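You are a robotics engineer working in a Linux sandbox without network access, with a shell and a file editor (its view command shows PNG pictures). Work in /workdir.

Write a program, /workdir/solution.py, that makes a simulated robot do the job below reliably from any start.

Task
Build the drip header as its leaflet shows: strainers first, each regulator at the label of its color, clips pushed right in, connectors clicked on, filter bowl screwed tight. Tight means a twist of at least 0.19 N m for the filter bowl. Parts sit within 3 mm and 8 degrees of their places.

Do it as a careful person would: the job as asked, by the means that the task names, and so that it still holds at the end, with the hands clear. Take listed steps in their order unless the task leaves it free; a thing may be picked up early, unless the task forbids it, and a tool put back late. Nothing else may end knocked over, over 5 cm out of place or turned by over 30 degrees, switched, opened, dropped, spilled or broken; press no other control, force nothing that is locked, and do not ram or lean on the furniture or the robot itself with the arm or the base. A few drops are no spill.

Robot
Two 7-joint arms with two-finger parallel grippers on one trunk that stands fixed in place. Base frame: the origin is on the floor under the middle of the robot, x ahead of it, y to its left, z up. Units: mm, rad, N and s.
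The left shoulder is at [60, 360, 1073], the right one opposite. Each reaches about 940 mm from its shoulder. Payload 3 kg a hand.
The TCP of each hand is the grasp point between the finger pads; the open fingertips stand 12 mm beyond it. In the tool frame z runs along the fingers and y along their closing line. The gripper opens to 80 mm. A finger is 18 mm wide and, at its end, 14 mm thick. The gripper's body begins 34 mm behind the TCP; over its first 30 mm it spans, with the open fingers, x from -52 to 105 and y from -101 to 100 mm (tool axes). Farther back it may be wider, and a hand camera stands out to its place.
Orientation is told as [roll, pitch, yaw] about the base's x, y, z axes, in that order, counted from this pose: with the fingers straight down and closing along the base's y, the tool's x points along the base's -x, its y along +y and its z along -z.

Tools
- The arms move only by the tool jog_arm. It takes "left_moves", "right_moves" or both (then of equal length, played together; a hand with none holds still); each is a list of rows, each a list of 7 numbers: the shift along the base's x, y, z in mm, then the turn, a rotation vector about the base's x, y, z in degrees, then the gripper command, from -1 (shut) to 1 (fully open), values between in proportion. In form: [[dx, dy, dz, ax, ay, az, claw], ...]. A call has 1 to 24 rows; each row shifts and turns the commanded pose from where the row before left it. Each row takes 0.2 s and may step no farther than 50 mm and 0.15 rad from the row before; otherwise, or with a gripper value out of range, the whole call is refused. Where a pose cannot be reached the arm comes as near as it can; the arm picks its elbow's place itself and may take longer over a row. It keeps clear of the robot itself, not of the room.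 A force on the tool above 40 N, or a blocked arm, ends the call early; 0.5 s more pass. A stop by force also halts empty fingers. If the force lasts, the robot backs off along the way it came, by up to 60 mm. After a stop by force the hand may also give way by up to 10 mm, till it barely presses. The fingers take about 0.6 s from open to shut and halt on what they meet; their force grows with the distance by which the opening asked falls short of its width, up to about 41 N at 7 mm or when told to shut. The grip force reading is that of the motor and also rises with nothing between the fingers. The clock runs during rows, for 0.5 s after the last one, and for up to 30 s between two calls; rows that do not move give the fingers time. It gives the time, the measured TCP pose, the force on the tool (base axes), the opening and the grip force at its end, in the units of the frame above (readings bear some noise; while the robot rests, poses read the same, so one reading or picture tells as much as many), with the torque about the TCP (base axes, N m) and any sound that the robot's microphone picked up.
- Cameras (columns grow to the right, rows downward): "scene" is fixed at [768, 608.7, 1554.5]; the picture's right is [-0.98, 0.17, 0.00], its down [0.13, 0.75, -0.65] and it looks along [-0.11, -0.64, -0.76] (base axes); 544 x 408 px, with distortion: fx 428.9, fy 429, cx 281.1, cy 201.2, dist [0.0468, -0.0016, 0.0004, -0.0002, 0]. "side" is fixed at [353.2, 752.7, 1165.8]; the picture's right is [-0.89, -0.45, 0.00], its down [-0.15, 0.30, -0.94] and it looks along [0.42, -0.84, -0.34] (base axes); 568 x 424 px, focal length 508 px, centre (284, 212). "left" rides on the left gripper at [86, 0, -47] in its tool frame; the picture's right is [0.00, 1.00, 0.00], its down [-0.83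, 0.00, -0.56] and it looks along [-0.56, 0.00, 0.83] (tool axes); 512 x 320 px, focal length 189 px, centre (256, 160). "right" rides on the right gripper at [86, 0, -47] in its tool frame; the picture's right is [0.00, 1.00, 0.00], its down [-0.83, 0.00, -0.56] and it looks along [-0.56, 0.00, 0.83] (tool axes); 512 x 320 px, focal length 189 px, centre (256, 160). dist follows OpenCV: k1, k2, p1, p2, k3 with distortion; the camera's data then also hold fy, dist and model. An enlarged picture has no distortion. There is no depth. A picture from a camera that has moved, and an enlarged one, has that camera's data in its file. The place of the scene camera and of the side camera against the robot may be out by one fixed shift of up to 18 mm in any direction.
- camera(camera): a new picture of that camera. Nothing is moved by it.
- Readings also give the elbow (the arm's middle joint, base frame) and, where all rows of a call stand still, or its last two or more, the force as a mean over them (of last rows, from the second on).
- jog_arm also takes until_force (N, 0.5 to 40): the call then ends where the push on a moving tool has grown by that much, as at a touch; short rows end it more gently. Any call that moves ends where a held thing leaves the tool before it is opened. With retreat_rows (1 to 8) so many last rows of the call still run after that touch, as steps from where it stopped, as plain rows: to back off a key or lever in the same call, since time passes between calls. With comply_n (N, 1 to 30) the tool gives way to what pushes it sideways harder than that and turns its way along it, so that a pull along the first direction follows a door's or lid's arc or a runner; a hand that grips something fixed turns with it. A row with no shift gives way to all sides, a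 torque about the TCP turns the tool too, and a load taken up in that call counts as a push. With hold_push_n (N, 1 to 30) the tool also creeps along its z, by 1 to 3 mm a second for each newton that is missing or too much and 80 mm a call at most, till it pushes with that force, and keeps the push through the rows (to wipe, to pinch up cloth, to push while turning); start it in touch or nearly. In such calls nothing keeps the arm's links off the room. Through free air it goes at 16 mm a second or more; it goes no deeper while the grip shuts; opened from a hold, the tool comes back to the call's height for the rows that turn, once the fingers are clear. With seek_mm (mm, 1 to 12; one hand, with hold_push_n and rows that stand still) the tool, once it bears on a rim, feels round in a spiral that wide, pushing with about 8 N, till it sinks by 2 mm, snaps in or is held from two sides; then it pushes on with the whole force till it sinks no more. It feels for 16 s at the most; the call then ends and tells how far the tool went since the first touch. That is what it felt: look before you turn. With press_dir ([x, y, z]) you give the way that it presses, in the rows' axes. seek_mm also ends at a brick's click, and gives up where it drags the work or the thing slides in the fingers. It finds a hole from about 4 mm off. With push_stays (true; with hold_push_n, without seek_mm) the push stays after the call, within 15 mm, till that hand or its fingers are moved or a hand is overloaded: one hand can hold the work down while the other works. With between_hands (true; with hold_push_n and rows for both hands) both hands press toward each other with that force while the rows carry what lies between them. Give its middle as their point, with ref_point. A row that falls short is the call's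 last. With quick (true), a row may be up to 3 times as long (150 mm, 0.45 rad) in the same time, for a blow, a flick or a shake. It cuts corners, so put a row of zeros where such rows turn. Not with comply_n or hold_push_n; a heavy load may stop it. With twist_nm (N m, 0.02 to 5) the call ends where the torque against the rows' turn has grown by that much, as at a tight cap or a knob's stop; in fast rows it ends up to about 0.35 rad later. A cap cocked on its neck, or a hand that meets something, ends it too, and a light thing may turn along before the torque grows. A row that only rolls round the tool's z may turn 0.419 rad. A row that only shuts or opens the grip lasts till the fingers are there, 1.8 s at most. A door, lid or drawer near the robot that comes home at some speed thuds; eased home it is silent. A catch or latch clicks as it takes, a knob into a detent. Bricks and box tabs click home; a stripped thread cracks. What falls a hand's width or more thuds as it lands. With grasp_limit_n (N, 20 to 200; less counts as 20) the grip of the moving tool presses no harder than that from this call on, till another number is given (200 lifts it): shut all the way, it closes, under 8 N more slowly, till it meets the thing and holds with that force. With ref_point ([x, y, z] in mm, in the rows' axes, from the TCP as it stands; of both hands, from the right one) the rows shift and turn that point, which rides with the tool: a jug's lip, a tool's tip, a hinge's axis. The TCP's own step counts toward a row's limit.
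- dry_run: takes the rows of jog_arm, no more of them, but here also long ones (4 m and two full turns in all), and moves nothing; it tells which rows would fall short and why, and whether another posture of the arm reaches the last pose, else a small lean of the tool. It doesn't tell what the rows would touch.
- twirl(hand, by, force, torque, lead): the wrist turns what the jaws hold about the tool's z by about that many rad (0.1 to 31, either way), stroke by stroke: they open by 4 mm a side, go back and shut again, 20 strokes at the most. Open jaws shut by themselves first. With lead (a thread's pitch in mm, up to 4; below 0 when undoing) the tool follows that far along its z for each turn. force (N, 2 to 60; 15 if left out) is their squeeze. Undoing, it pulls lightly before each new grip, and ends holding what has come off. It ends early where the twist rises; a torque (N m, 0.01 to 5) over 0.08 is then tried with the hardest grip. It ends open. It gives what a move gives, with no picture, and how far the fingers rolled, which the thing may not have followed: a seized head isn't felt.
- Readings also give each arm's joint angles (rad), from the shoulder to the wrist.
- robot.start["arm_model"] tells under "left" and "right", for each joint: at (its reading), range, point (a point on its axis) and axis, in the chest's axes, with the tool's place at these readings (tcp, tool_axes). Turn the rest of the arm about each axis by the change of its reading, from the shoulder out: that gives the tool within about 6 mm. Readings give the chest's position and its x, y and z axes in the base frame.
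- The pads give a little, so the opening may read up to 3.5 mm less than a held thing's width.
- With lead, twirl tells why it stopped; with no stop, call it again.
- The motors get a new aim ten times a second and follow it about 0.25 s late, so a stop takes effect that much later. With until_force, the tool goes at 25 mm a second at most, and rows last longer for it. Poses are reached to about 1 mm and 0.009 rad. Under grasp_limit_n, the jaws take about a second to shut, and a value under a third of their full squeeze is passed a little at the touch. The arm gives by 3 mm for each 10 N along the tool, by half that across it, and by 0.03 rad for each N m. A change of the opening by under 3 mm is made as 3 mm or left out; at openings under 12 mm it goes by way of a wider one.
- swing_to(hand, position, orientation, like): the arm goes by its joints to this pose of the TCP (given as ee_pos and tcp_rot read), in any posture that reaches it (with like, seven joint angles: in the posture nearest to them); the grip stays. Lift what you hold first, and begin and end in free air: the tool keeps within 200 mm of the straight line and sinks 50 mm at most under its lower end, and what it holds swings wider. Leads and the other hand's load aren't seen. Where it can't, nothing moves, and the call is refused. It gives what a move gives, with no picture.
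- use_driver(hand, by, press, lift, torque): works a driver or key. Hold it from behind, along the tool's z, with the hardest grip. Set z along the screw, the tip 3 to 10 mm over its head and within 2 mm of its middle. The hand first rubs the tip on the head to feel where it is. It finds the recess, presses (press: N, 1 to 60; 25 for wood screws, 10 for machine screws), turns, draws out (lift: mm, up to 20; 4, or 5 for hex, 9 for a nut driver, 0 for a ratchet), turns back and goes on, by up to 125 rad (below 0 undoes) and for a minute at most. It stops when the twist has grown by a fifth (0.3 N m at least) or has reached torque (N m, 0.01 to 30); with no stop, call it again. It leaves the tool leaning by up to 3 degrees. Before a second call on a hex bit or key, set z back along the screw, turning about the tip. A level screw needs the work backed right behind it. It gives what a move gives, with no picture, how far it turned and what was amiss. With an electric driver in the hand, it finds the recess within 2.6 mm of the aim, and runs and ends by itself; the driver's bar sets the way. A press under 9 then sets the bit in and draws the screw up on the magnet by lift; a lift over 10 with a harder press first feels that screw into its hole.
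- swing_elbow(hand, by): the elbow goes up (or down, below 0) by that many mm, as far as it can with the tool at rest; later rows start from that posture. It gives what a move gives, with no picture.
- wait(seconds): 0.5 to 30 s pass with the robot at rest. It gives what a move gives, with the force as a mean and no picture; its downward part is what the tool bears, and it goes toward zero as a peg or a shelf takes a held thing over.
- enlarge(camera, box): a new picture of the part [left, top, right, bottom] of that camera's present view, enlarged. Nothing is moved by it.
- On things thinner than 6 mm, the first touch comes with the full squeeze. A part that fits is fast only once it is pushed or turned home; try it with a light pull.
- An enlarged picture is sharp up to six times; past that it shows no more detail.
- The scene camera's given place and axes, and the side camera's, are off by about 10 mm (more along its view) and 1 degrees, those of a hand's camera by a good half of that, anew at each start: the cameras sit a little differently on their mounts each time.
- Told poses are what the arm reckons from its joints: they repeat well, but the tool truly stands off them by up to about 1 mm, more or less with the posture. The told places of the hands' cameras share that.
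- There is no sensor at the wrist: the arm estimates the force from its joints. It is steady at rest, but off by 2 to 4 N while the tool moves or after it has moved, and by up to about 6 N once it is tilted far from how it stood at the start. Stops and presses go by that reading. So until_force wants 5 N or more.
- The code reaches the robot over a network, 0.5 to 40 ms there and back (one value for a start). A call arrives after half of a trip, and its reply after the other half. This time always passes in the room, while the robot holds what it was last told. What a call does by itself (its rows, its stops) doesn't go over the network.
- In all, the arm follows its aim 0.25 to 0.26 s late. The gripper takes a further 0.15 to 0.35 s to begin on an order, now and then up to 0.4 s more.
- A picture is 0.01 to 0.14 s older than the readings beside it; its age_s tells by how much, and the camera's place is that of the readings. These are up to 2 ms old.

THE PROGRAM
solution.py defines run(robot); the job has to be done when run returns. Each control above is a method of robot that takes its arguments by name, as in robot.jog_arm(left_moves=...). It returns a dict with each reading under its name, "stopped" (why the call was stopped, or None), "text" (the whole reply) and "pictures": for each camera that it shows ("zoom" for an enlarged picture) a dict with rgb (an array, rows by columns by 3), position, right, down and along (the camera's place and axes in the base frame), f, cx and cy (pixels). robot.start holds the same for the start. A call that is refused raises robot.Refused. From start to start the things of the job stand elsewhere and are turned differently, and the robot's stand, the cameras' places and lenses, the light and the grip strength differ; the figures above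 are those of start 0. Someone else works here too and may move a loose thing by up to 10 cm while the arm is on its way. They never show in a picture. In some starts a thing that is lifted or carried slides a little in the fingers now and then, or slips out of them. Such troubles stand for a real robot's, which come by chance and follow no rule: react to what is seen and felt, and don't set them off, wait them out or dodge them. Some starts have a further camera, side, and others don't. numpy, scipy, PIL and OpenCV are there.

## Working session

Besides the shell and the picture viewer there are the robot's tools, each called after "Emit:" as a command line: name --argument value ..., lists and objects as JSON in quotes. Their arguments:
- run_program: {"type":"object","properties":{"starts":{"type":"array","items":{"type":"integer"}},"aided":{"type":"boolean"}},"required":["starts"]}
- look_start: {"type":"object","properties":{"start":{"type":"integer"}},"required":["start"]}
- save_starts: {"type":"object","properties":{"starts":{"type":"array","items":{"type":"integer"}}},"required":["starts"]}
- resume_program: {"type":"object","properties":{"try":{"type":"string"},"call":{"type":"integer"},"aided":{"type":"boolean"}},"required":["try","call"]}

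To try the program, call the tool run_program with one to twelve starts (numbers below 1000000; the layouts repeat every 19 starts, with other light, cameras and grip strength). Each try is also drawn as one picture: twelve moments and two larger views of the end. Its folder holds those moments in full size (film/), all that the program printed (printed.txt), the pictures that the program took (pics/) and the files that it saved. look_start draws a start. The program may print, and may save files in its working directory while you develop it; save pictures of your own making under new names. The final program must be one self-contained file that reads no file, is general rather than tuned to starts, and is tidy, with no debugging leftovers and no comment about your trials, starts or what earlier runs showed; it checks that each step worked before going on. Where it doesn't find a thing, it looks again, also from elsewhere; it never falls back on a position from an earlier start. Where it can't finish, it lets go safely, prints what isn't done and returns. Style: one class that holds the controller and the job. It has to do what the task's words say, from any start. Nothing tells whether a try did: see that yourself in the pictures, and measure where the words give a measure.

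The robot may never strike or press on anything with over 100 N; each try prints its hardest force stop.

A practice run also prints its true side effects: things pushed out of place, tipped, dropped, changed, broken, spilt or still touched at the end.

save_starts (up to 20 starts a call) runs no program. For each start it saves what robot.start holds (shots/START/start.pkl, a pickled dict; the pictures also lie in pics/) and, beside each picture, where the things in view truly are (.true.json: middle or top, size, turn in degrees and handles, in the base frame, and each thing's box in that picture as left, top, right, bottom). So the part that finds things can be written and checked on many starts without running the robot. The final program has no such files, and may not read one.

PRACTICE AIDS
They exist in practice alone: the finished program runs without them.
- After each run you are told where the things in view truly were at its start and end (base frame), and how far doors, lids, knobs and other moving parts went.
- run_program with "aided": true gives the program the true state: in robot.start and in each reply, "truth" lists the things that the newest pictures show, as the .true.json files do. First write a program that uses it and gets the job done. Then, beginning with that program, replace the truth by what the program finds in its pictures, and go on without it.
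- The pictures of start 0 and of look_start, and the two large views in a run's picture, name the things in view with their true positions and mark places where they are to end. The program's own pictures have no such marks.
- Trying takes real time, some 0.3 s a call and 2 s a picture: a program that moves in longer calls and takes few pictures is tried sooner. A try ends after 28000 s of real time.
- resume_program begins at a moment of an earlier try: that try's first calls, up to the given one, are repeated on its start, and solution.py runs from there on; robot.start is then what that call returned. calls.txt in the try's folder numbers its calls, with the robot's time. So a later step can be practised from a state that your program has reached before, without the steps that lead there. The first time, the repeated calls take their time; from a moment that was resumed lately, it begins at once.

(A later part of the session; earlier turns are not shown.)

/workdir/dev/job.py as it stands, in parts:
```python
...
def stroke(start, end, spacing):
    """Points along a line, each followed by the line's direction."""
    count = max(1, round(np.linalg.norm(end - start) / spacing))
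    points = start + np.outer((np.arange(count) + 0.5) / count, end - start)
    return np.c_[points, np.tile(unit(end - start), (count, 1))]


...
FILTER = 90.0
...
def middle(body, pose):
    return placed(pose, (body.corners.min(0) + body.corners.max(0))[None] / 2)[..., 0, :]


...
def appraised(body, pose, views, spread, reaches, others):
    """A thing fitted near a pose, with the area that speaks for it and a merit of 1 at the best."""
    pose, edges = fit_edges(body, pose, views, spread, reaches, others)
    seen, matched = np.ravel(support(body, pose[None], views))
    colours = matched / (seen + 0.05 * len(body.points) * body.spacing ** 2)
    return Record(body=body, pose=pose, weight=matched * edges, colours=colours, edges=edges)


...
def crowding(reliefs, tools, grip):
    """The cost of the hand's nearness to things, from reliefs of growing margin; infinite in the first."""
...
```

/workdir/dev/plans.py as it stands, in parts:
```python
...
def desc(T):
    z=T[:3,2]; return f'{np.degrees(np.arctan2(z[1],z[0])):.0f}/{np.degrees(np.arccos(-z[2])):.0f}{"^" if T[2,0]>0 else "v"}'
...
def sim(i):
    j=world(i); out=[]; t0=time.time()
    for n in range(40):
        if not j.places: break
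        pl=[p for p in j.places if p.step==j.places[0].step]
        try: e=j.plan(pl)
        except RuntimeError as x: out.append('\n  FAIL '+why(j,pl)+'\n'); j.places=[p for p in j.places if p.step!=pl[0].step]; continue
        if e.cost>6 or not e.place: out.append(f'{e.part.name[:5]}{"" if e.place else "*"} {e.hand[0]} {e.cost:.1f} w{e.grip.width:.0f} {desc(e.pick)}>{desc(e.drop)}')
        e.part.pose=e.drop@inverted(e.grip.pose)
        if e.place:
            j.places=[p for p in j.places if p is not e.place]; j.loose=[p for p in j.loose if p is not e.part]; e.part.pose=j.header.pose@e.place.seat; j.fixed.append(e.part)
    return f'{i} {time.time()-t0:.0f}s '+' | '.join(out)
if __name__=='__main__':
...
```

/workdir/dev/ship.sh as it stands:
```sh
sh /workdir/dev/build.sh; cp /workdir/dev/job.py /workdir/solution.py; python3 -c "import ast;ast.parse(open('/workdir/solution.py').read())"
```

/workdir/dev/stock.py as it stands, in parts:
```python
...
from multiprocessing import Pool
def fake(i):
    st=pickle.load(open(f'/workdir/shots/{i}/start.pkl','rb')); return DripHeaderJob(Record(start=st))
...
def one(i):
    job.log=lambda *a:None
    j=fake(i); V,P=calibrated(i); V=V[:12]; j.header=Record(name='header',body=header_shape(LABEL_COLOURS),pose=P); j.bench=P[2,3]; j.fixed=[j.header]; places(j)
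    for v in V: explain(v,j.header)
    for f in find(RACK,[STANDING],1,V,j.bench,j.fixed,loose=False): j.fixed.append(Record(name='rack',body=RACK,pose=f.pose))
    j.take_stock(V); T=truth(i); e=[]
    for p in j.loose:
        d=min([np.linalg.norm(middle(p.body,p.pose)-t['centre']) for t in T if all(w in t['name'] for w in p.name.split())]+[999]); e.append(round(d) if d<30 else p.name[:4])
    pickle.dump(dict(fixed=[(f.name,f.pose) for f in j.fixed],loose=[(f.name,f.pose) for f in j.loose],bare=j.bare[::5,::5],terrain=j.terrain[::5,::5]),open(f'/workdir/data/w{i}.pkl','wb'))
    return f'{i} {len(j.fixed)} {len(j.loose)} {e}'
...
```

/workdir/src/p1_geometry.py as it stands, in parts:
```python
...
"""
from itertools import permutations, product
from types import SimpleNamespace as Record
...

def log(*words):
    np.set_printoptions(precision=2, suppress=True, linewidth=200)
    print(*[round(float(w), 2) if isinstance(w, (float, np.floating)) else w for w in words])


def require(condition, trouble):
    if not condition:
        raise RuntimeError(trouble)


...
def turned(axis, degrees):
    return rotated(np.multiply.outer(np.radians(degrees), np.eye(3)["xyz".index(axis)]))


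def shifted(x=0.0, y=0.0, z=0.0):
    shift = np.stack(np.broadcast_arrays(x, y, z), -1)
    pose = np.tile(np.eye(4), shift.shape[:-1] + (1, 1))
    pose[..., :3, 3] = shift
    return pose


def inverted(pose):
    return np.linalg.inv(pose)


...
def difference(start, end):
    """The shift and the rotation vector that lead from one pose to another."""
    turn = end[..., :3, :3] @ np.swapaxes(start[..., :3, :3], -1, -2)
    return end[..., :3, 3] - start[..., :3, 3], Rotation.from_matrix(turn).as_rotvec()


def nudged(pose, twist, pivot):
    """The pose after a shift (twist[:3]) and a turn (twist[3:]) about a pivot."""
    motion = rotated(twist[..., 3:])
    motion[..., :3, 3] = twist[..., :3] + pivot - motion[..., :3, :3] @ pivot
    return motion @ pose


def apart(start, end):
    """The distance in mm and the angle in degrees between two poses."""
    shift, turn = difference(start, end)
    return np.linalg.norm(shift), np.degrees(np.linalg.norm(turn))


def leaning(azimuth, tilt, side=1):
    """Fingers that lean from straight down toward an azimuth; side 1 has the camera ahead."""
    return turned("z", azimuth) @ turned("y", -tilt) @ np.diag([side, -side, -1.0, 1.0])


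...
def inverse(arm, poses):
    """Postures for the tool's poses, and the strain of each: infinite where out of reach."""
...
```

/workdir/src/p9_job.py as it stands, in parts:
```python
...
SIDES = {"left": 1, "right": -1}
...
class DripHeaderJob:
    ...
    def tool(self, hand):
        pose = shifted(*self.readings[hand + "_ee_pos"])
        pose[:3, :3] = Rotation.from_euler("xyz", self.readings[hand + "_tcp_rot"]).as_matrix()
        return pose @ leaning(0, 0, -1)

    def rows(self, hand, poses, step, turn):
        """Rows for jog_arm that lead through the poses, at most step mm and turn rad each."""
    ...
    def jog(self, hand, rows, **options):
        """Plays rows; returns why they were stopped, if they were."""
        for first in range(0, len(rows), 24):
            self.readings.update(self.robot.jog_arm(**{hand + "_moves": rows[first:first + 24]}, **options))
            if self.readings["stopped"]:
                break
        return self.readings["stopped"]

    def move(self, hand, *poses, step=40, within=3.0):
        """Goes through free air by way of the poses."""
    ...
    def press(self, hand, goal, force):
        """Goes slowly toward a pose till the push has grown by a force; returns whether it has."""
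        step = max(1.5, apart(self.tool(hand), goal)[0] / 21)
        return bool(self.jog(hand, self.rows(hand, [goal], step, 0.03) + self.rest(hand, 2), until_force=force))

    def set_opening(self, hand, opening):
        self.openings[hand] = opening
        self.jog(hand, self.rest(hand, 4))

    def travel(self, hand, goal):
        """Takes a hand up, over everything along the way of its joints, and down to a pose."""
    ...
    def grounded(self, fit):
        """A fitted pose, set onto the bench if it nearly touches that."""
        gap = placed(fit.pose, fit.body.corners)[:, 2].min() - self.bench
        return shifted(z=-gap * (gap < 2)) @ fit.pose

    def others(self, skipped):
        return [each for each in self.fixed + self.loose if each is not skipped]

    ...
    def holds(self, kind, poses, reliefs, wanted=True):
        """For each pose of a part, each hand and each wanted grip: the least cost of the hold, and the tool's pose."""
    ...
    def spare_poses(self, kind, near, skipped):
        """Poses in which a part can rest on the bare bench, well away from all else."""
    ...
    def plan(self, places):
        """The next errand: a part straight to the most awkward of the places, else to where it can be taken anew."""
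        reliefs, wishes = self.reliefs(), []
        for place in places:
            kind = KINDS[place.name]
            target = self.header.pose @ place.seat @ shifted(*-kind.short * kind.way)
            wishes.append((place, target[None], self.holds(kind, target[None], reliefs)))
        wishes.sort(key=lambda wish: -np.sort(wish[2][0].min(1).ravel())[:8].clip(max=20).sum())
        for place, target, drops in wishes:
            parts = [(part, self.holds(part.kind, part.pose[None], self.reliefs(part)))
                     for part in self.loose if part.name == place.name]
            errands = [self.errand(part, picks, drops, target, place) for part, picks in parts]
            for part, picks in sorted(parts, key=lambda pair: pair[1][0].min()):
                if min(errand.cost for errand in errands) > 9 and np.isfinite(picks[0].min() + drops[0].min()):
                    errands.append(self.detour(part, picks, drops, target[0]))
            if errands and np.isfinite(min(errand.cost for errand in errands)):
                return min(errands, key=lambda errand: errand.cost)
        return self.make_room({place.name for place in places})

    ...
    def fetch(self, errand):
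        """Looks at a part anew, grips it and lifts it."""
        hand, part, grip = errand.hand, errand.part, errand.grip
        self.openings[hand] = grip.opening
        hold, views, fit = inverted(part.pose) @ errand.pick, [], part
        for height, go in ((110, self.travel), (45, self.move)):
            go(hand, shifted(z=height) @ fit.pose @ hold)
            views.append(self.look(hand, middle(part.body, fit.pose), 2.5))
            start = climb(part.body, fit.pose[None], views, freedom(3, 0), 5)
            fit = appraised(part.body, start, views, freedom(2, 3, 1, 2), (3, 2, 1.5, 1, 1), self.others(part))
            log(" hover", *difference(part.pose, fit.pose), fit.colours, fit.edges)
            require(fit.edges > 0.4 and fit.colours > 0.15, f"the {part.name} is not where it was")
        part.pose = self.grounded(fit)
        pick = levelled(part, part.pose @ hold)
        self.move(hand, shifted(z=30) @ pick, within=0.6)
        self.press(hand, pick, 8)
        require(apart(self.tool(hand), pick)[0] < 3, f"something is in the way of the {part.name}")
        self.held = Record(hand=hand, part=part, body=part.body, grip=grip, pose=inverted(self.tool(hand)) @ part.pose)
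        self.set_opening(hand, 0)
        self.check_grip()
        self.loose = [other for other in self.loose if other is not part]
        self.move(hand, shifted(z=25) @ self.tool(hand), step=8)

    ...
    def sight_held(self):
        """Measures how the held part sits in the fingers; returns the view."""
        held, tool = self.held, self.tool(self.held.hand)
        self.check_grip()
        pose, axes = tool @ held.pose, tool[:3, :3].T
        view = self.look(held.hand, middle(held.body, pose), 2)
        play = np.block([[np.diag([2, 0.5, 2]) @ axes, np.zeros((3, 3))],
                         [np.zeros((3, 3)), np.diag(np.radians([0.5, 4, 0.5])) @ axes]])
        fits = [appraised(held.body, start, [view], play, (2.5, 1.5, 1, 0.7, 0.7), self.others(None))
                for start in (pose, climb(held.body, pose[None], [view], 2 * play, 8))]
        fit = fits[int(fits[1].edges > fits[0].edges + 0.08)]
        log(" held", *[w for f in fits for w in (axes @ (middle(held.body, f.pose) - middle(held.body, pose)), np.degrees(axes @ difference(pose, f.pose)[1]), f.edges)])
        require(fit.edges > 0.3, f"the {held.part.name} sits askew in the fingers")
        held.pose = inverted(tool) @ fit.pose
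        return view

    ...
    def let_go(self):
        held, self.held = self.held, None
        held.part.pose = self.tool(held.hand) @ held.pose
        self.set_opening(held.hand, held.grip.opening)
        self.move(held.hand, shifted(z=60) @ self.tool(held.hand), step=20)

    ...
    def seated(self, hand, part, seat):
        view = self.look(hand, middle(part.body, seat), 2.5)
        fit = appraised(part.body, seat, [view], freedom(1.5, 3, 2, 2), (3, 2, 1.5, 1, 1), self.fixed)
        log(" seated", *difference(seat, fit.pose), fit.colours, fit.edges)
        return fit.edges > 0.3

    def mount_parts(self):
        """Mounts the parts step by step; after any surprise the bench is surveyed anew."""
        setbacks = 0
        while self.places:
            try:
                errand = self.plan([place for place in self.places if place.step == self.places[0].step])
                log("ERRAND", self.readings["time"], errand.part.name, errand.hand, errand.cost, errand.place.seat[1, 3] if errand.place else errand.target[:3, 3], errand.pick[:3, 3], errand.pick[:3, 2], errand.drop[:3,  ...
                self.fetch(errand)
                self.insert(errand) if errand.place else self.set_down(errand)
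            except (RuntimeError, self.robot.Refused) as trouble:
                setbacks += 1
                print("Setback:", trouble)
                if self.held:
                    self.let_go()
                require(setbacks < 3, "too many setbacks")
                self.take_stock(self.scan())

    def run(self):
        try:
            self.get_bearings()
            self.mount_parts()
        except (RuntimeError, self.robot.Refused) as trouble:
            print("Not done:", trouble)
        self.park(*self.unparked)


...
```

View /tmp/a.png

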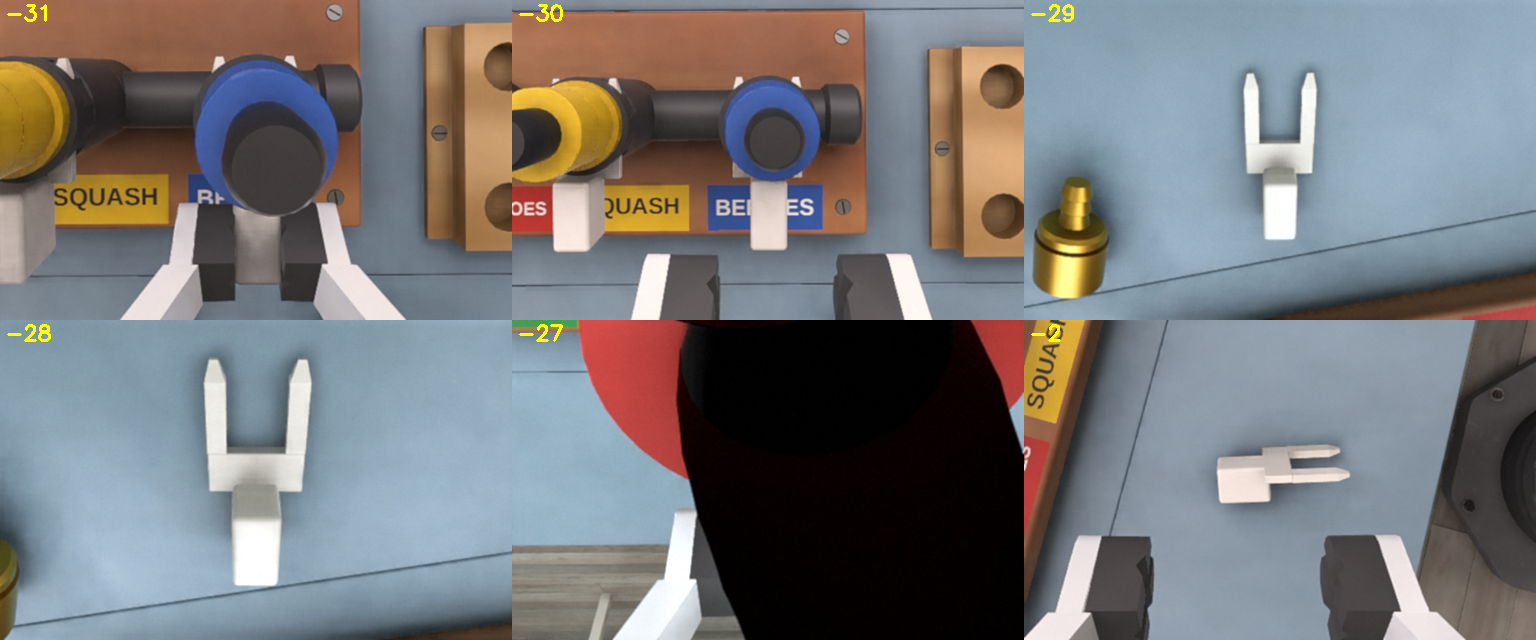

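```bash
cd /workdir; python3 - <<'E'
s=open('src/p1_geometry.py').read()
old=s[s.index('def log('):s.index('def require(')]
s=s.replace(old,''); open('src/p1_geometry.py','w').write(s)
open('src/p8_dev.py','w').write('''

import pickle, time
DUMP = True


def log(*words):
    np.set_printoptions(precision=2, suppress=True, linewidth=250)
    text = " ".join(str(round(float(w), 2) if isinstance(w, (float, np.floating)) else w) for w in words)
    with open("log.txt", "a") as f:
        f.write(text + "\\n")


def dump(tag, name, pose, views, others, count=[0]):
    if DUMP:
        count[0] += 1
        pickle.dump(dict(tag=tag, name=name, pose=pose, others=[(getattr(o, "name", name), o.pose) for o in others],
                         views=[dict(hand=v.hand, tool=v.tool, mount=v.camera.mount, tint=v.camera.tint, f=v.f, centre=v.centre,
                                     png=cv2.imencode(".jpg", v.rgb, [1, 97, cv2.IMWRITE_JPEG_SAMPLING_FACTOR, cv2.IMWRITE_JPEG_SAMPLING_FACTOR_444])[1],
                                     hand_poses=[h.pose for h in v.own_hand]) for v in views]), open(f"dump{count[0]:03d}.pkl", "wb"))
''')
s=open('src/p9_job.py').read()
s=s.replace('''            wishes.append((place, target[None], self.holds(kind, target[None], reliefs)))''','''            before = np.linspace(0, kind.clear, 1 if kind.body.round else 5)
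            costs, tools = self.holds(kind, target @ shifted(*np.outer(-kind.way, before)), reliefs)
            wishes.append((place, target[None], (costs.max(0, keepdims=True), tools[:1])))''')
s=s.replace('''        part.pose = self.grounded(fit)
        pick =''','''        part.pose = self.grounded(fit)
        dump("hover", part.name, part.pose, views, self.others(part))
        pick =''')
old=s[s.index('        fits = [appraised(held.body'):s.index('        require(fit.edges > 0.3, f"the {held.part.name} sits askew')]
new='''        dump("held", held.part.name, pose, [view], self.others(None))
        fit = appraised(held.body, pose, [view], play, (2.5, 1.5, 1, 0.7, 0.7), self.others(None))
        log(" held", axes @ (middle(held.body, fit.pose) - middle(held.body, pose)), np.degrees(axes @ difference(pose, fit.pose)[1]), fit.edges)
        if fit.edges < 0.7:
            slides = np.array(list(product((-3, 0, 3), [0], (-3, 0, 3), [0], (-3, 0, 3), [0]))) @ play
            fit = max([appraised(held.body, start, [view], play, (4, 3, 2, 1.5, 1, 0.7), self.others(None))
                       for start in nudged(pose, slides, tool[:3, 3])], key=lambda fit: fit.edges)
            log(" slid", axes @ (middle(held.body, fit.pose) - middle(held.body, pose)), np.degrees(axes @ difference(pose, fit.pose)[1]), fit.edges)
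'''
s=s.replace(old,new)
s=s.replace('''        log(" seated",''','''        dump("seated", part.name, seat, [view], self.fixed)
        log(" seated",''')
s=s.replace('''                if self.held:
                    self.let_go()
                require(setbacks < 3, "too many setbacks")''','''                log("SETBACK", self.readings["time"], trouble)
                self.free_hand()
                require(setbacks < 6, "too many setbacks")''')
s=s.replace('''    def mount_parts(self):''','''    def free_hand(self):
        """Puts whatever is still in the fingers down on the bare bench."""
        held = self.held
        if held and self.readings[held.hand + "_opening"] > held.grip.width / 2:
            part, arm = held.part, list(SIDES).index(held.hand)
            spare = self.spare_poses(part.kind, self.tool(held.hand)[:3, 3], None)
            costs, tools = self.holds(part.kind, spare, self.reliefs(), [grip is held.grip for grip in part.kind.grips])
            best, grip = np.unravel_index(costs[:, arm].argmin(), costs[:, arm].shape)
            self.travel(held.hand, shifted(z=25) @ tools[best, arm, grip])
            self.press(held.hand, tools[best, arm, grip], 6)
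        if held:
            self.let_go()

    def stroke_for(self, bowl):
        """The hand and its poses, clockwise round the bowl, for the longest stroke that has room."""
        reliefs, strokes = self.reliefs(bowl), []
        for hand, tilt, side in product(SIDES, (20, 35, 45, 55, 62), (1, -1)):
            grip = Record(pose=shifted(z=68) @ leaning(0, tilt, side), width=48, opening=62)
            tools = bowl.pose @ turned("z", np.arange(120, -121, -5)) @ grip.pose
            postures, costs = inverse(self.arms[hand], tools)
            costs += crowding(reliefs, tools, grip)
            smooth = np.abs(np.diff(postures, axis=0)).max(1) < 0.35
            strokes += [(costs[first:last + 1].max() + 80 / (last - first), hand, tools[first:last + 1])
                        for first, last in combinations(range(len(tools)), 2)
                        if 4 <= last - first <= 16 and smooth[first:last].all()]
        cost, hand, tools = min(strokes, key=lambda stroke: stroke[0])
        log("stroke", cost, hand, len(tools), tools[0][:3, 2], tools[-1][:3, 2], tools[0][2, 0])
        require(np.isfinite(cost), "there is no room to turn the bowl")
        return hand, tools

    def tighten_bowl(self):
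        """Turns the bowl stroke by stroke till it twice refuses to go on."""
        bowl = next(each for each in self.fixed if each.name == "bowl")
        hand, tools = self.stroke_for(bowl)
        tools = self.headers[hand] @ inverted(self.header.pose) @ tools
        self.openings[hand], refusals, angle = 62, 0, 0
        self.travel(hand, tools[0])
        while refusals < 2:
            require(angle < 8 * 360, "the bowl does not get tight")
            self.set_opening(hand, 0)
            t0 = np.array(self.readings[hand + "_wrist_torque"]); o = self.readings[hand + "_opening"]
            stop = self.jog(hand, self.rows(hand, tools[1:], 5, 0.065), twist_nm=0.45)
            done = apart(tools[0], self.tool(hand))[1]
            angle += done
            refusals = refusals + 1 if stop else 0
            log(" turn", done, angle, stop, o, t0, np.array(self.readings[hand + "_wrist_torque"]), np.array(self.readings[hand + "_force"]), self.tool(hand)[:3, 3] - tools[0][:3, 3], [l for l in self.readings["text"].split("\\n") if "heard" in l])
            self.set_opening(hand, 62)
            self.move(hand, *tools[:round(done / 5) + 1][::-1])
        self.move(hand, shifted(z=60) @ tools[0])
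        self.seated(hand, bowl, self.headers[hand] @ shifted(0, FILTER, 52.5))

    def mount_parts(self):''')
s=s.replace('''            self.mount_parts()
''','''            self.mount_parts()
            self.tighten_bowl()
''')
open('src/p9_job.py','w').write(s)
s=open('src/p1_geometry.py').read()
s=s.replace("import permutations, product","import combinations, permutations, product")
open('src/p1_geometry.py','w').write(s)
s=open('dev/stock.py').read()
s=s.replace("def fake(i):","job.log=lambda *a:None\ndef fake(i):")
open('dev/stock.py','w').write(s)
s=open('dev/plans.py').read()
s=s.replace("    return f'{i} {time.time()-t0:.0f}s '","    if j.fixed[-1].name=='bowl':\n        h,T=j.stroke_for(j.fixed[-1]); out.append(f'stroke {h} {desc(T[0])} {desc(T[-1])}')\n    return f'{i} {time.time()-t0:.0f}s '")
open('dev/plans.py','w').write(s)
E
sh dev/ship.sh; timeout 575 dev/py dev/plans.py
```

```text
0 36s conne* r 9.3 w26 -13/25^>-150/25^ | bowl* l 8.1 w52 -31/25v>180/25v | stroke left -5/20v -85/20v
1 31s clip* r 3.2 w12 0/0v>0/0v | clip* l 8.6 w23 0/0v>0/0v | conne* r 0.4 w26 140/0v>-60/0v | conne* r 0.3 w26 -171/20^>160/20^ | 
  FAIL clip [ 749. -120.  749.] [-0.16  0.99  0.  ] ; goal -130.0 17:35^=0.1 17:45^=0.2 17:35v=0.3 17:45v=0.4 17:55^=0.5 17:55v=0.7
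 | stroke left -5/20v -85/20v
2 34s clip* r 3.2 w12 0/0v>0/0v | bowl* l 3.0 w48 -13/0v>-30/0v | stroke left 120/20^ 40/20^
3 35s conne* r 8.8 w44 7/10v>-120/0^ | stroke left -5/20v -85/20v
4 36s clip* r 8.2 w23 0/0v>0/0v | bowl* l 3.5 w48 -168/0v>180/0v | stroke left -5/20v -85/20v
5 33s clip* l 4.4 w12 -15/20v>-0/20v | 
  FAIL clip [682. 108. 749.] [-0.78  0.63  0.  ] ; goal -195.0 17:35^=0.1 17:20^=0.1 17:45^=0.2 17:35v=0.3 17:20v=0.4 17:45v=0.4
 | stroke left -5/20v -85/20v
6 33s clip* l 7.3 w23 -11/35^>120/35^ | stroke left -5/20v -85/20v
7 34s yello* r 9.4 w74 -19/10^>-30/20v | stroke left -5/20v -85/20v
8 30s clip* l 6.9 w12 44/40^>-150/40^ | stroke left -5/20v -85/20v
9 39s clip* r 7.9 w12 -41/40^>-120/40^ | conne* l 16.5 w44 -36/40^>-60/0v | stroke left -5/20v -85/20v
10 36s clip* l 4.1 w12 0/0v>0/nanv | stroke left -5/20v -85/20v
11 30s clip* l 7.4 w23 -9/20^>120/20^ | clip* l 8.1 w23 0/0v>0/0v | stroke left -5/20v -85/20v
12 39s green* r 2.1 w26 12/35^>150/35^ | conne* r 6.0 w44 -7/0^>-150/0^ | yello* r 10.1 w15 67/0v>150/0v | clip* l 3.1 w12 0/0v>0/0v | clip* l 8.1 w23 0/0v>0/0v | stroke left -5/20v -85/20v
13 37s stroke left -5/20v -85/20v
14 39s strai* l 2.1 w7 -121/35^>-20/35^ | 
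  FAIL yellow regulator [ 934. -229.  755.] [0. 1. 0.] ; goal -130.0 46:35^=0.0 46:45^=0.1 46:45v=0.3 46:35v=0.3 46:55^=0.3 46:55v=0.6
 | clip* r 3.2 w12 0/0v>0/0v | clip* l 8.1 w23 0/0v>0/0v | conne* r 7.2 w26 94/25^>-60/25^ | conne* r 14.3 w44 -15/0^>-30/0^ | bowl* l 8.1 w52 -78/25^>90/25^ | stroke left 0/45v -75/45v
15 27s green r 7.0 w15 6/55^>30/55^ | yello r 7.7 w15 8/45^>20/45^ | clip* r 4.4 w12 43/20v>30/20v | clip* l 8.1 w23 0/0v>0/0v | conne l 7.8 w26 -26/25v>20/65^ | stroke left -5/20v -85/20v
16 32s red r* r 14.1 w30 67/0v>180/0v | clip* r 7.4 w23 21/35^>120/35^ | conne* r 3.3 w26 80/25^>180/25^ | stroke left -5/20v -85/20v
17 28s bowl* l 3.0 w48 116/0v>-30/0v | stroke left 120/20^ 40/20^
18 28s bowl* l 7.5 w52 -55/45^>-120/45^ | stroke left -5/20v -85/20v
/workdir/dev/plans.py:3: RuntimeWarning: invalid value encountered in arccos
  z=T[:3,2]; return f'{np.degrees(np.arctan2(z[1],z[0])):.0f}/{np.degrees(np.arccos(-z[2])):.0f}{"^" if T[2,0]>0 else "v"}'
```

Emit:
run_program --starts '[19,32,27,36,26,34]'

```text
start 19: the program ran to its end; ended at 1255 s after 664 calls; force stops 0; side effects: none; picture: runs/019_start19/film.png
truly, at the start (base frame, mm): mesh strainer middle [715.0, 183.0, 769.0], turned -63.0 degrees; green flow regulator middle [877.0, -457.0, 777.0], turned -88.0 degrees; locking clip middle [592.0, 121.0, 749.0], turned -57.0 degrees; mesh strainer middle [607.0, 186.0, 769.0], turned 81.0 degrees; red flow regulator middle [723.0, -318.0, 781.0], turned -90.0 degrees; locking clip middle [599.0, 5.0, 749.0], turned -123.0 degrees; mesh strainer middle [653.0, 240.0, 769.0], turned 64.0 degrees; yellow flow regulator middle [787.0, -318.0, 781.0], turned -90.0 degrees; locking clip middle [618.0, -90.0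, 749.0], turned 16.0 degrees; mesh strainer middle [621.0, 308.0, 769.0], turned -49.0 degrees; blue flow regulator middle [723.0, -382.0, 781.0], turned -90.0 degrees; locking clip middle [615.0, -186.0, 749.0], turned 68.0 degrees; filter screen middle [725.0, 282.0, 770.0], turned -137.0 degrees; hose connector middle [707.0, -256.0, 753.0], turned 77.0 degrees; hose connector middle [634.0, -339.0, 753.0], turned 130.0 degrees; hose connector middle [613.0, -266.0, 753.0], turned 15.0 degrees
truly, at the end (base frame, mm): mesh strainer middle [775.0, -135.0, 813.0], turned -74.0 degrees; green flow regulator middle [775.0, -5.0, 840.0], turned -63.0 degrees; locking clip middle [763.0, -200.0, 825.0], turned -89.0 degrees; mesh strainer middle [775.0, -70.0, 813.0], turned -107.0 degrees; red flow regulator middle [776.0, -70.0, 840.0], turned -166.0 degrees; locking clip middle [762.0, -6.0, 825.0], turned -89.0 degrees; mesh strainer middle [776.0, -200.0, 813.0], turned 29.0 degrees; yellow flow regulator middle [775.0, -134.0, 840.0], turned 160.0 degrees; locking clip middle [763.0, -70.0, 825.0], turned -90.0 degrees; mesh strainer middle [775.0, -5.0, 813.0], turned 117.0 degrees; blue flow regulator middle [775.0, -200.0, 840.0], turned 141.0 degrees; locking clip middle [762.0, -134.0, 825.0], turned -91.0 degrees; filter screen middle [775.0, 84.0, 838.0], turned 62.0 degrees; hose connector middle [775.0, -200.0, 881.0], turned -171.0 degrees; hose connector middle [775.0, -70.0, 881.0], turned -161.0 degrees; hose connector middle [775.0, -134.0, 881.0], turned -159.0 degrees
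Setback: the bowl does not go into its place

start 32: the program ran to its end; ended at 1052 s after 554 calls; force stops 0; side effects: none; picture: runs/019_start32/film.png
truly, at the start (base frame, mm): mesh strainer middle [578.0, 133.0, 769.0], turned -64.0 degrees; green flow regulator middle [845.0, -456.0, 777.0], turned 134.0 degrees; locking clip middle [655.0, 55.0, 749.0], turned -34.0 degrees; mesh strainer middle [632.0, 155.0, 769.0], turned 136.0 degrees; red flow regulator middle [723.0, -318.0, 781.0], turned -90.0 degrees; locking clip middle [640.0, -19.0, 749.0], turned -110.0 degrees; mesh strainer middle [582.0, 194.0, 769.0], turned -128.0 degrees; yellow flow regulator middle [819.0, -379.0, 777.0], turned -103.0 degrees; locking clip middle [559.0, -69.0, 749.0], turned -28.0 degrees; mesh strainer middle [679.0, 372.0, 769.0], turned 67.0 degrees; blue flow regulator middle [785.0, -496.0, 777.0], turned -10.0 degrees; locking clip middle [652.0, -172.0, 749.0], turned -57.0 degrees; filter screen middle [695.0, 229.0, 770.0], turned -127.0 degrees; hose connector middle [642.0, -287.0, 753.0], turned 54.0 degrees; hose connector middle [638.0, -352.0, 753.0], turned 6.0 degrees; hose connector middle [587.0, -485.0, 753.0], turned -18.0 degrees
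truly, at the end (base frame, mm): mesh strainer middle [775.0, -70.0, 813.0], turned 112.0 degrees; green flow regulator middle [774.0, -5.0, 840.0], turned 91.0 degrees; locking clip middle [762.0, -135.0, 825.0], turned -90.0 degrees; mesh strainer middle [775.0, -200.0, 813.0], turned 108.0 degrees; red flow regulator middle [774.0, -70.0, 840.0], turned 145.0 degrees; locking clip middle [763.0, -200.0, 825.0], turned -91.0 degrees; mesh strainer middle [775.0, -5.0, 813.0], turned -157.0 degrees; yellow flow regulator middle [775.0, -135.0, 840.0], turned -72.0 degrees; locking clip middle [763.0, -70.0, 825.0], turned -90.0 degrees; mesh strainer middle [775.0, -135.0, 813.0], turned -142.0 degrees; blue flow regulator middle [774.0, -200.0, 840.0], turned 16.0 degrees; locking clip middle [763.0, -6.0, 825.0], turned -90.0 degrees; filter screen middle [775.0, 86.0, 838.0], turned 176.0 degrees; hose connector middle [775.0, -135.0, 881.0], turned -160.0 degrees; hose connector middle [774.0, -5.0, 881.0], turned 119.0 degrees; hose connector middle [774.0, -70.0, 881.0], turned -160.0 degrees

start 27: the program ran to its end; ended at 1112 s after 575 calls; force stops 0; side effects: none; picture: runs/019_start27/film.png
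truly, at the start (base frame, mm): mesh strainer middle [632.0, 220.0, 769.0], turned -131.0 degrees; green flow regulator middle [925.0, -331.0, 777.0], turned -29.0 degrees; locking clip middle [706.0, 192.0, 749.0], turned -168.0 degrees; mesh strainer middle [677.0, 329.0, 769.0], turned -1.0 degrees; red flow regulator middle [773.0, -218.0, 781.0], turned -90.0 degrees; locking clip middle [646.0, 123.0, 749.0], turned -179.0 degrees; mesh strainer middle [739.0, 297.0, 769.0], turned -161.0 degrees; yellow flow regulator middle [837.0, -218.0, 781.0], turned -90.0 degrees; locking clip middle [699.0, 1.0, 749.0], turned 134.0 degrees; mesh strainer middle [742.0, 436.0, 769.0], turned -47.0 degrees; blue flow regulator middle [773.0, -282.0, 781.0], turned -90.0 degrees; locking clip middle [658.0, -107.0, 749.0], turned 65.0 degrees; filter screen middle [655.0, 387.0, 770.0], turned -102.0 degrees; hose connector middle [684.0, -162.0, 753.0], turned -93.0 degrees; hose connector middle [689.0, -223.0, 753.0], turned -162.0 degrees; hose connector middle [656.0, -300.0, 753.0], turned -34.0 degrees
truly, at the end (base frame, mm): mesh strainer middle [825.0, -36.0, 813.0], turned -157.0 degrees; green flow regulator middle [824.0, 94.0, 840.0], turned -28.0 degrees; locking clip middle [813.0, 30.0, 825.0], turned -90.0 degrees; mesh strainer middle [825.0, 30.0, 813.0], turned 162.0 degrees; red flow regulator middle [825.0, 29.0, 840.0], turned -69.0 degrees; locking clip middle [812.0, -35.0, 825.0], turned -90.0 degrees; mesh strainer middle [825.0, 94.0, 813.0], turned -38.0 degrees; yellow flow regulator middle [825.0, -35.0, 840.0], turned -79.0 degrees; locking clip middle [812.0, -100.0, 825.0], turned -90.0 degrees; mesh strainer middle [825.0,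 -100.0, 813.0], turned 34.0 degrees; blue flow regulator middle [825.0, -101.0, 840.0], turned 171.0 degrees; locking clip middle [813.0, 95.0, 825.0], turned -90.0 degrees; filter screen middle [824.0, 185.0, 838.0], turned 64.0 degrees; hose connector middle [825.0, -100.0, 881.0], turned 180.0 degrees; hose connector middle [824.0, 95.0, 881.0], turned 89.0 degrees; hose connector middle [825.0, -35.0, 881.0], turned 111.0 degrees

start 36: the program ran to its end; ended at 1155 s after 597 calls; force stops 1, the hardest at 40 N; side effects: none; picture: runs/019_start36/film.png
truly, at the start (base frame, mm): mesh strainer middle [670.0, 187.0, 769.0], turned -92.0 degrees; green flow regulator middle [897.0, -260.0, 777.0], turned -61.0 degrees; locking clip middle [636.0, 239.0, 749.0], turned 96.0 degrees; mesh strainer middle [617.0, 387.0, 769.0], turned 143.0 degrees; red flow regulator middle [723.0, -168.0, 781.0], turned -90.0 degrees; locking clip middle [608.0, 170.0, 749.0], turned -40.0 degrees; mesh strainer middle [720.0, 361.0, 769.0], turned 119.0 degrees; yellow flow regulator middle [918.0, -186.0, 777.0], turned -80.0 degrees; locking clip middle [661.0, 96.0, 749.0], turned -46.0 degrees; mesh strainer middle [674.0, 426.0, 769.0], turned 26.0 degrees; blue flow regulator middle [654.0, -307.0, 777.0], turned -67.0 degrees; locking clip middle [605.0, 32.0, 749.0], turned 77.0 degrees; filter screen middle [593.0, 327.0, 770.0], turned -21.0 degrees; hose connector middle [611.0, -32.0, 753.0], turned 50.0 degrees; hose connector middle [687.0, -106.0, 762.0], turned -69.0 degrees; hose connector middle [611.0, -189.0, 753.0], turned 172.0 degrees
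truly, at the end (base frame, mm): mesh strainer middle [775.0, 15.0, 813.0], turned -99.0 degrees; green flow regulator middle [775.0, 145.0, 840.0], turned -69.0 degrees; locking clip middle [763.0, 145.0, 825.0], turned -89.0 degrees; mesh strainer middle [775.0, 80.0, 813.0], turned -64.0 degrees; red flow regulator middle [775.0, 80.0, 840.0], turned -84.0 degrees; locking clip middle [763.0, 15.0, 825.0], turned -90.0 degrees; mesh strainer middle [775.0, 145.0, 813.0], turned -53.0 degrees; yellow flow regulator middle [775.0, 15.0, 840.0], turned -34.0 degrees; locking clip middle [762.0, 80.0, 825.0], turned -90.0 degrees; mesh strainer middle [775.0, -49.0, 813.0], turned 173.0 degrees; blue flow regulator middle [774.0, -50.0, 840.0], turned 129.0 degrees; locking clip middle [762.0, -50.0, 825.0], turned -91.0 degrees; filter screen middle [775.0, 234.0, 838.0], turned 162.0 degrees; hose connector middle [775.0, -50.0, 881.0], turned 101.0 degrees; hose connector middle [775.0, 15.0, 881.0], turned -80.0 degrees; hose connector middle [775.0, 80.0, 881.0], turned 99.0 degrees

start 26: the program ran to its end; ended at 1116 s after 579 calls; force stops 0; side effects: none; picture: runs/019_start26/film.png
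truly, at the start (base frame, mm): mesh strainer middle [577.0, 65.0, 769.0], turned 155.0 degrees; green flow regulator middle [814.0, -459.0, 777.0], turned -102.0 degrees; locking clip middle [643.0, 77.0, 749.0], turned -134.0 degrees; mesh strainer middle [751.0, 236.0, 769.0], turned -88.0 degrees; red flow regulator middle [723.0, -318.0, 781.0], turned -90.0 degrees; locking clip middle [616.0, -11.0, 749.0], turned -98.0 degrees; mesh strainer middle [613.0, 172.0, 769.0], turned -89.0 degrees; yellow flow regulator middle [864.0, -251.0, 754.0], turned -21.0 degrees; locking clip middle [588.0, -73.0, 749.0], turned 2.0 degrees; mesh strainer middle [702.0, 260.0, 769.0], turned 139.0 degrees; blue flow regulator middle [748.0, -477.0, 754.0], turned -2.0 degrees; locking clip middle [587.0, -165.0, 749.0], turned 35.0 degrees; filter screen middle [831.0, 331.0, 770.0], turned -171.0 degrees; hose connector middle [671.0, -156.0, 753.0], turned -56.0 degrees; hose connector middle [640.0, -291.0, 753.0], turned -3.0 degrees; hose connector middle [583.0, -258.0, 753.0], turned 179.0 degrees
truly, at the end (base frame, mm): mesh strainer middle [775.0, -200.0, 813.0], turned -93.0 degrees; green flow regulator middle [775.0, -5.0, 840.0], turned -77.0 degrees; locking clip middle [763.0, -201.0, 825.0], turned -90.0 degrees; mesh strainer middle [775.0, -135.0, 813.0], turned -128.0 degrees; red flow regulator middle [776.0, -70.0, 840.0], turned 145.0 degrees; locking clip middle [763.0, -134.0, 825.0], turned -90.0 degrees; mesh strainer middle [775.0, -5.0, 813.0], turned -113.0 degrees; yellow flow regulator middle [775.0, -134.0, 840.0], turned -76.0 degrees; locking clip middle [763.0, -70.0, 825.0], turned -91.0 degrees; mesh strainer middle [775.0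, -70.0, 813.0], turned -79.0 degrees; blue flow regulator middle [776.0, -200.0, 840.0], turned 168.0 degrees; locking clip middle [762.0, -5.0, 825.0], turned -90.0 degrees; filter screen middle [775.0, 85.0, 838.0], turned -111.0 degrees; hose connector middle [775.0, -134.0, 881.0], turned 100.0 degrees; hose connector middle [776.0, -70.0, 881.0], turned -148.0 degrees; hose connector middle [775.0, -5.0, 881.0], turned 119.0 degrees

start 34: the program ran to its end; ended at 883 s after 400 calls; force stops 0; side effects: none; picture: runs/019_start34/film.png
truly, at the start (base frame, mm): mesh strainer middle [723.0, 210.0, 769.0], turned 14.0 degrees; green flow regulator middle [935.0, -224.0, 777.0], turned -35.0 degrees; locking clip middle [623.0, 234.0, 749.0], turned 10.0 degrees; mesh strainer middle [746.0, 340.0, 769.0], turned -27.0 degrees; red flow regulator middle [758.0, -113.0, 777.0], turned 36.0 degrees; locking clip middle [659.0, 157.0, 749.0], turned -78.0 degrees; mesh strainer middle [666.0, 373.0, 769.0], turned -60.0 degrees; yellow flow regulator middle [940.0, -172.0, 777.0], turned 175.0 degrees; locking clip middle [700.0, 89.0, 749.0], turned 133.0 degrees; mesh strainer middle [638.0, 528.0, 769.0], turned 104.0 degrees; blue flow regulator middle [754.0, -301.0, 761.0], turned 5.0 degrees; locking clip middle [710.0, 0.0, 749.0], turned -93.0 degrees; filter screen middle [679.0, 214.0, 770.0], turned 179.0 degrees; hose connector middle [733.0, -44.0, 753.0], turned -116.0 degrees; hose connector middle [657.0, -106.0, 753.0], turned 47.0 degrees; hose connector middle [638.0, -203.0, 753.0], turned -152.0 degrees
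truly, at the end (base frame, mm): mesh strainer middle [826.0, 80.0, 813.0], turned -14.0 degrees; green flow regulator middle [932.0, -276.0, 754.0], turned 119.0 degrees; locking clip middle [623.0, 234.0, 749.0], turned 10.0 degrees; mesh strainer middle [825.0, -50.0, 813.0], turned 72.0 degrees; red flow regulator middle [825.0, 80.0, 840.0], turned 47.0 degrees; locking clip middle [659.0, 157.0, 749.0], turned -78.0 degrees; mesh strainer middle [825.0, 15.0, 813.0], turned 102.0 degrees; yellow flow regulator middle [825.0, 15.0, 840.0], turned -8.0 degrees; locking clip middle [700.0, 89.0, 749.0], turned 133.0 degrees; mesh strainer middle [825.0, 144.0, 813.0], turned -104.0 degrees; blue flow regulator middle [826.0, -50.0, 840.0], turned 125.0 degrees; locking clip middle [710.0, 0.0, 749.0], turned -93.0 degrees; filter screen middle [679.0, 214.0, 770.0], turned 179.0 degrees; hose connector middle [733.0, -44.0, 753.0], turned -116.0 degrees; hose connector middle [657.0, -106.0, 753.0], turned 47.0 degrees; hose connector middle [638.0, -203.0, 753.0], turned -152.0 degrees
Setback: the green regulator is not in the fingers
Setback: the yellow regulator is not in the fingers
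Setback: no green regulator was found that can be taken to its place
Setback: no green regulator was found that can be taken to its place
Setback: no green regulator was found that can be taken to its place
Setback: no green regulator was found that can be taken to its place
Not done: too many setbacks
```

```bash
cd /workdir; for d in runs/019* runs/02[0-4]*; do echo $d; cat $d/printed.txt; grep -E "SETBACK|slid" $d/log.txt; done
```

```text
runs/019_start19
Setback: the bowl does not go into its place
 slid [  7.1    0.42 -13.34] [-0.09 15.84  0.14] 0.68
 slid [  2.42  -0.44 -10.82] [ 0.11 12.5  -0.16] 0.6
 slid [-4.54  0.01 -5.97] [  0.02 -14.14   0.08] 0.87
SETBACK 966.3 the bowl does not go into its place
runs/019_start26
 slid [  3.66   0.46 -11.3 ] [-0.17 13.88  0.28] 0.77
 slid [  7.8    0.36 -11.3 ] [-0.02 17.11  0.09] 0.85
runs/019_start27
 slid [ 3.26  0.31 -3.16] [-0.1  10.89  0.15] 0.55
 slid [  2.89  -0.43 -10.23] [ 0.12 12.02 -0.15] 0.7
runs/019_start32
runs/019_start34
Setback: the green regulator is not in the fingers
Setback: the yellow regulator is not in the fingers
Setback: no green regulator was found that can be taken to its place
Setback: no green regulator was found that can be taken to its place
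Setback: no green regulator was found that can be taken to its place
Setback: no green regulator was found that can be taken to its place
Not done: too many setbacks
SETBACK 331.2 the green regulator is not in the fingers
SETBACK 427.4 the yellow regulator is not in the fingers
SETBACK 664.8 no green regulator was found that can be taken to its place
SETBACK 726.4 no green regulator was found that can be taken to its place
SETBACK 797.1 no green regulator was found that can be taken to its place
SETBACK 866.3 no green regulator was found that can be taken to its place
runs/019_start36
 slid [ 1.74  0.11 -1.7 ] [ 0.24 -7.26 -0.25] 0.8
 slid [  8.99   0.01 -10.5 ] [ 0.   11.47 -0.03] 0.63
 slid [ 5.48 -0.06 -0.05] [-0.   -6.07  0.11] 0.8
runs/02[0-4]*cat: 'runs/02[0-4]*/printed.txt': No such file or directory
grep: runs/02[0-4]*/log.txt: No such file or directory
```

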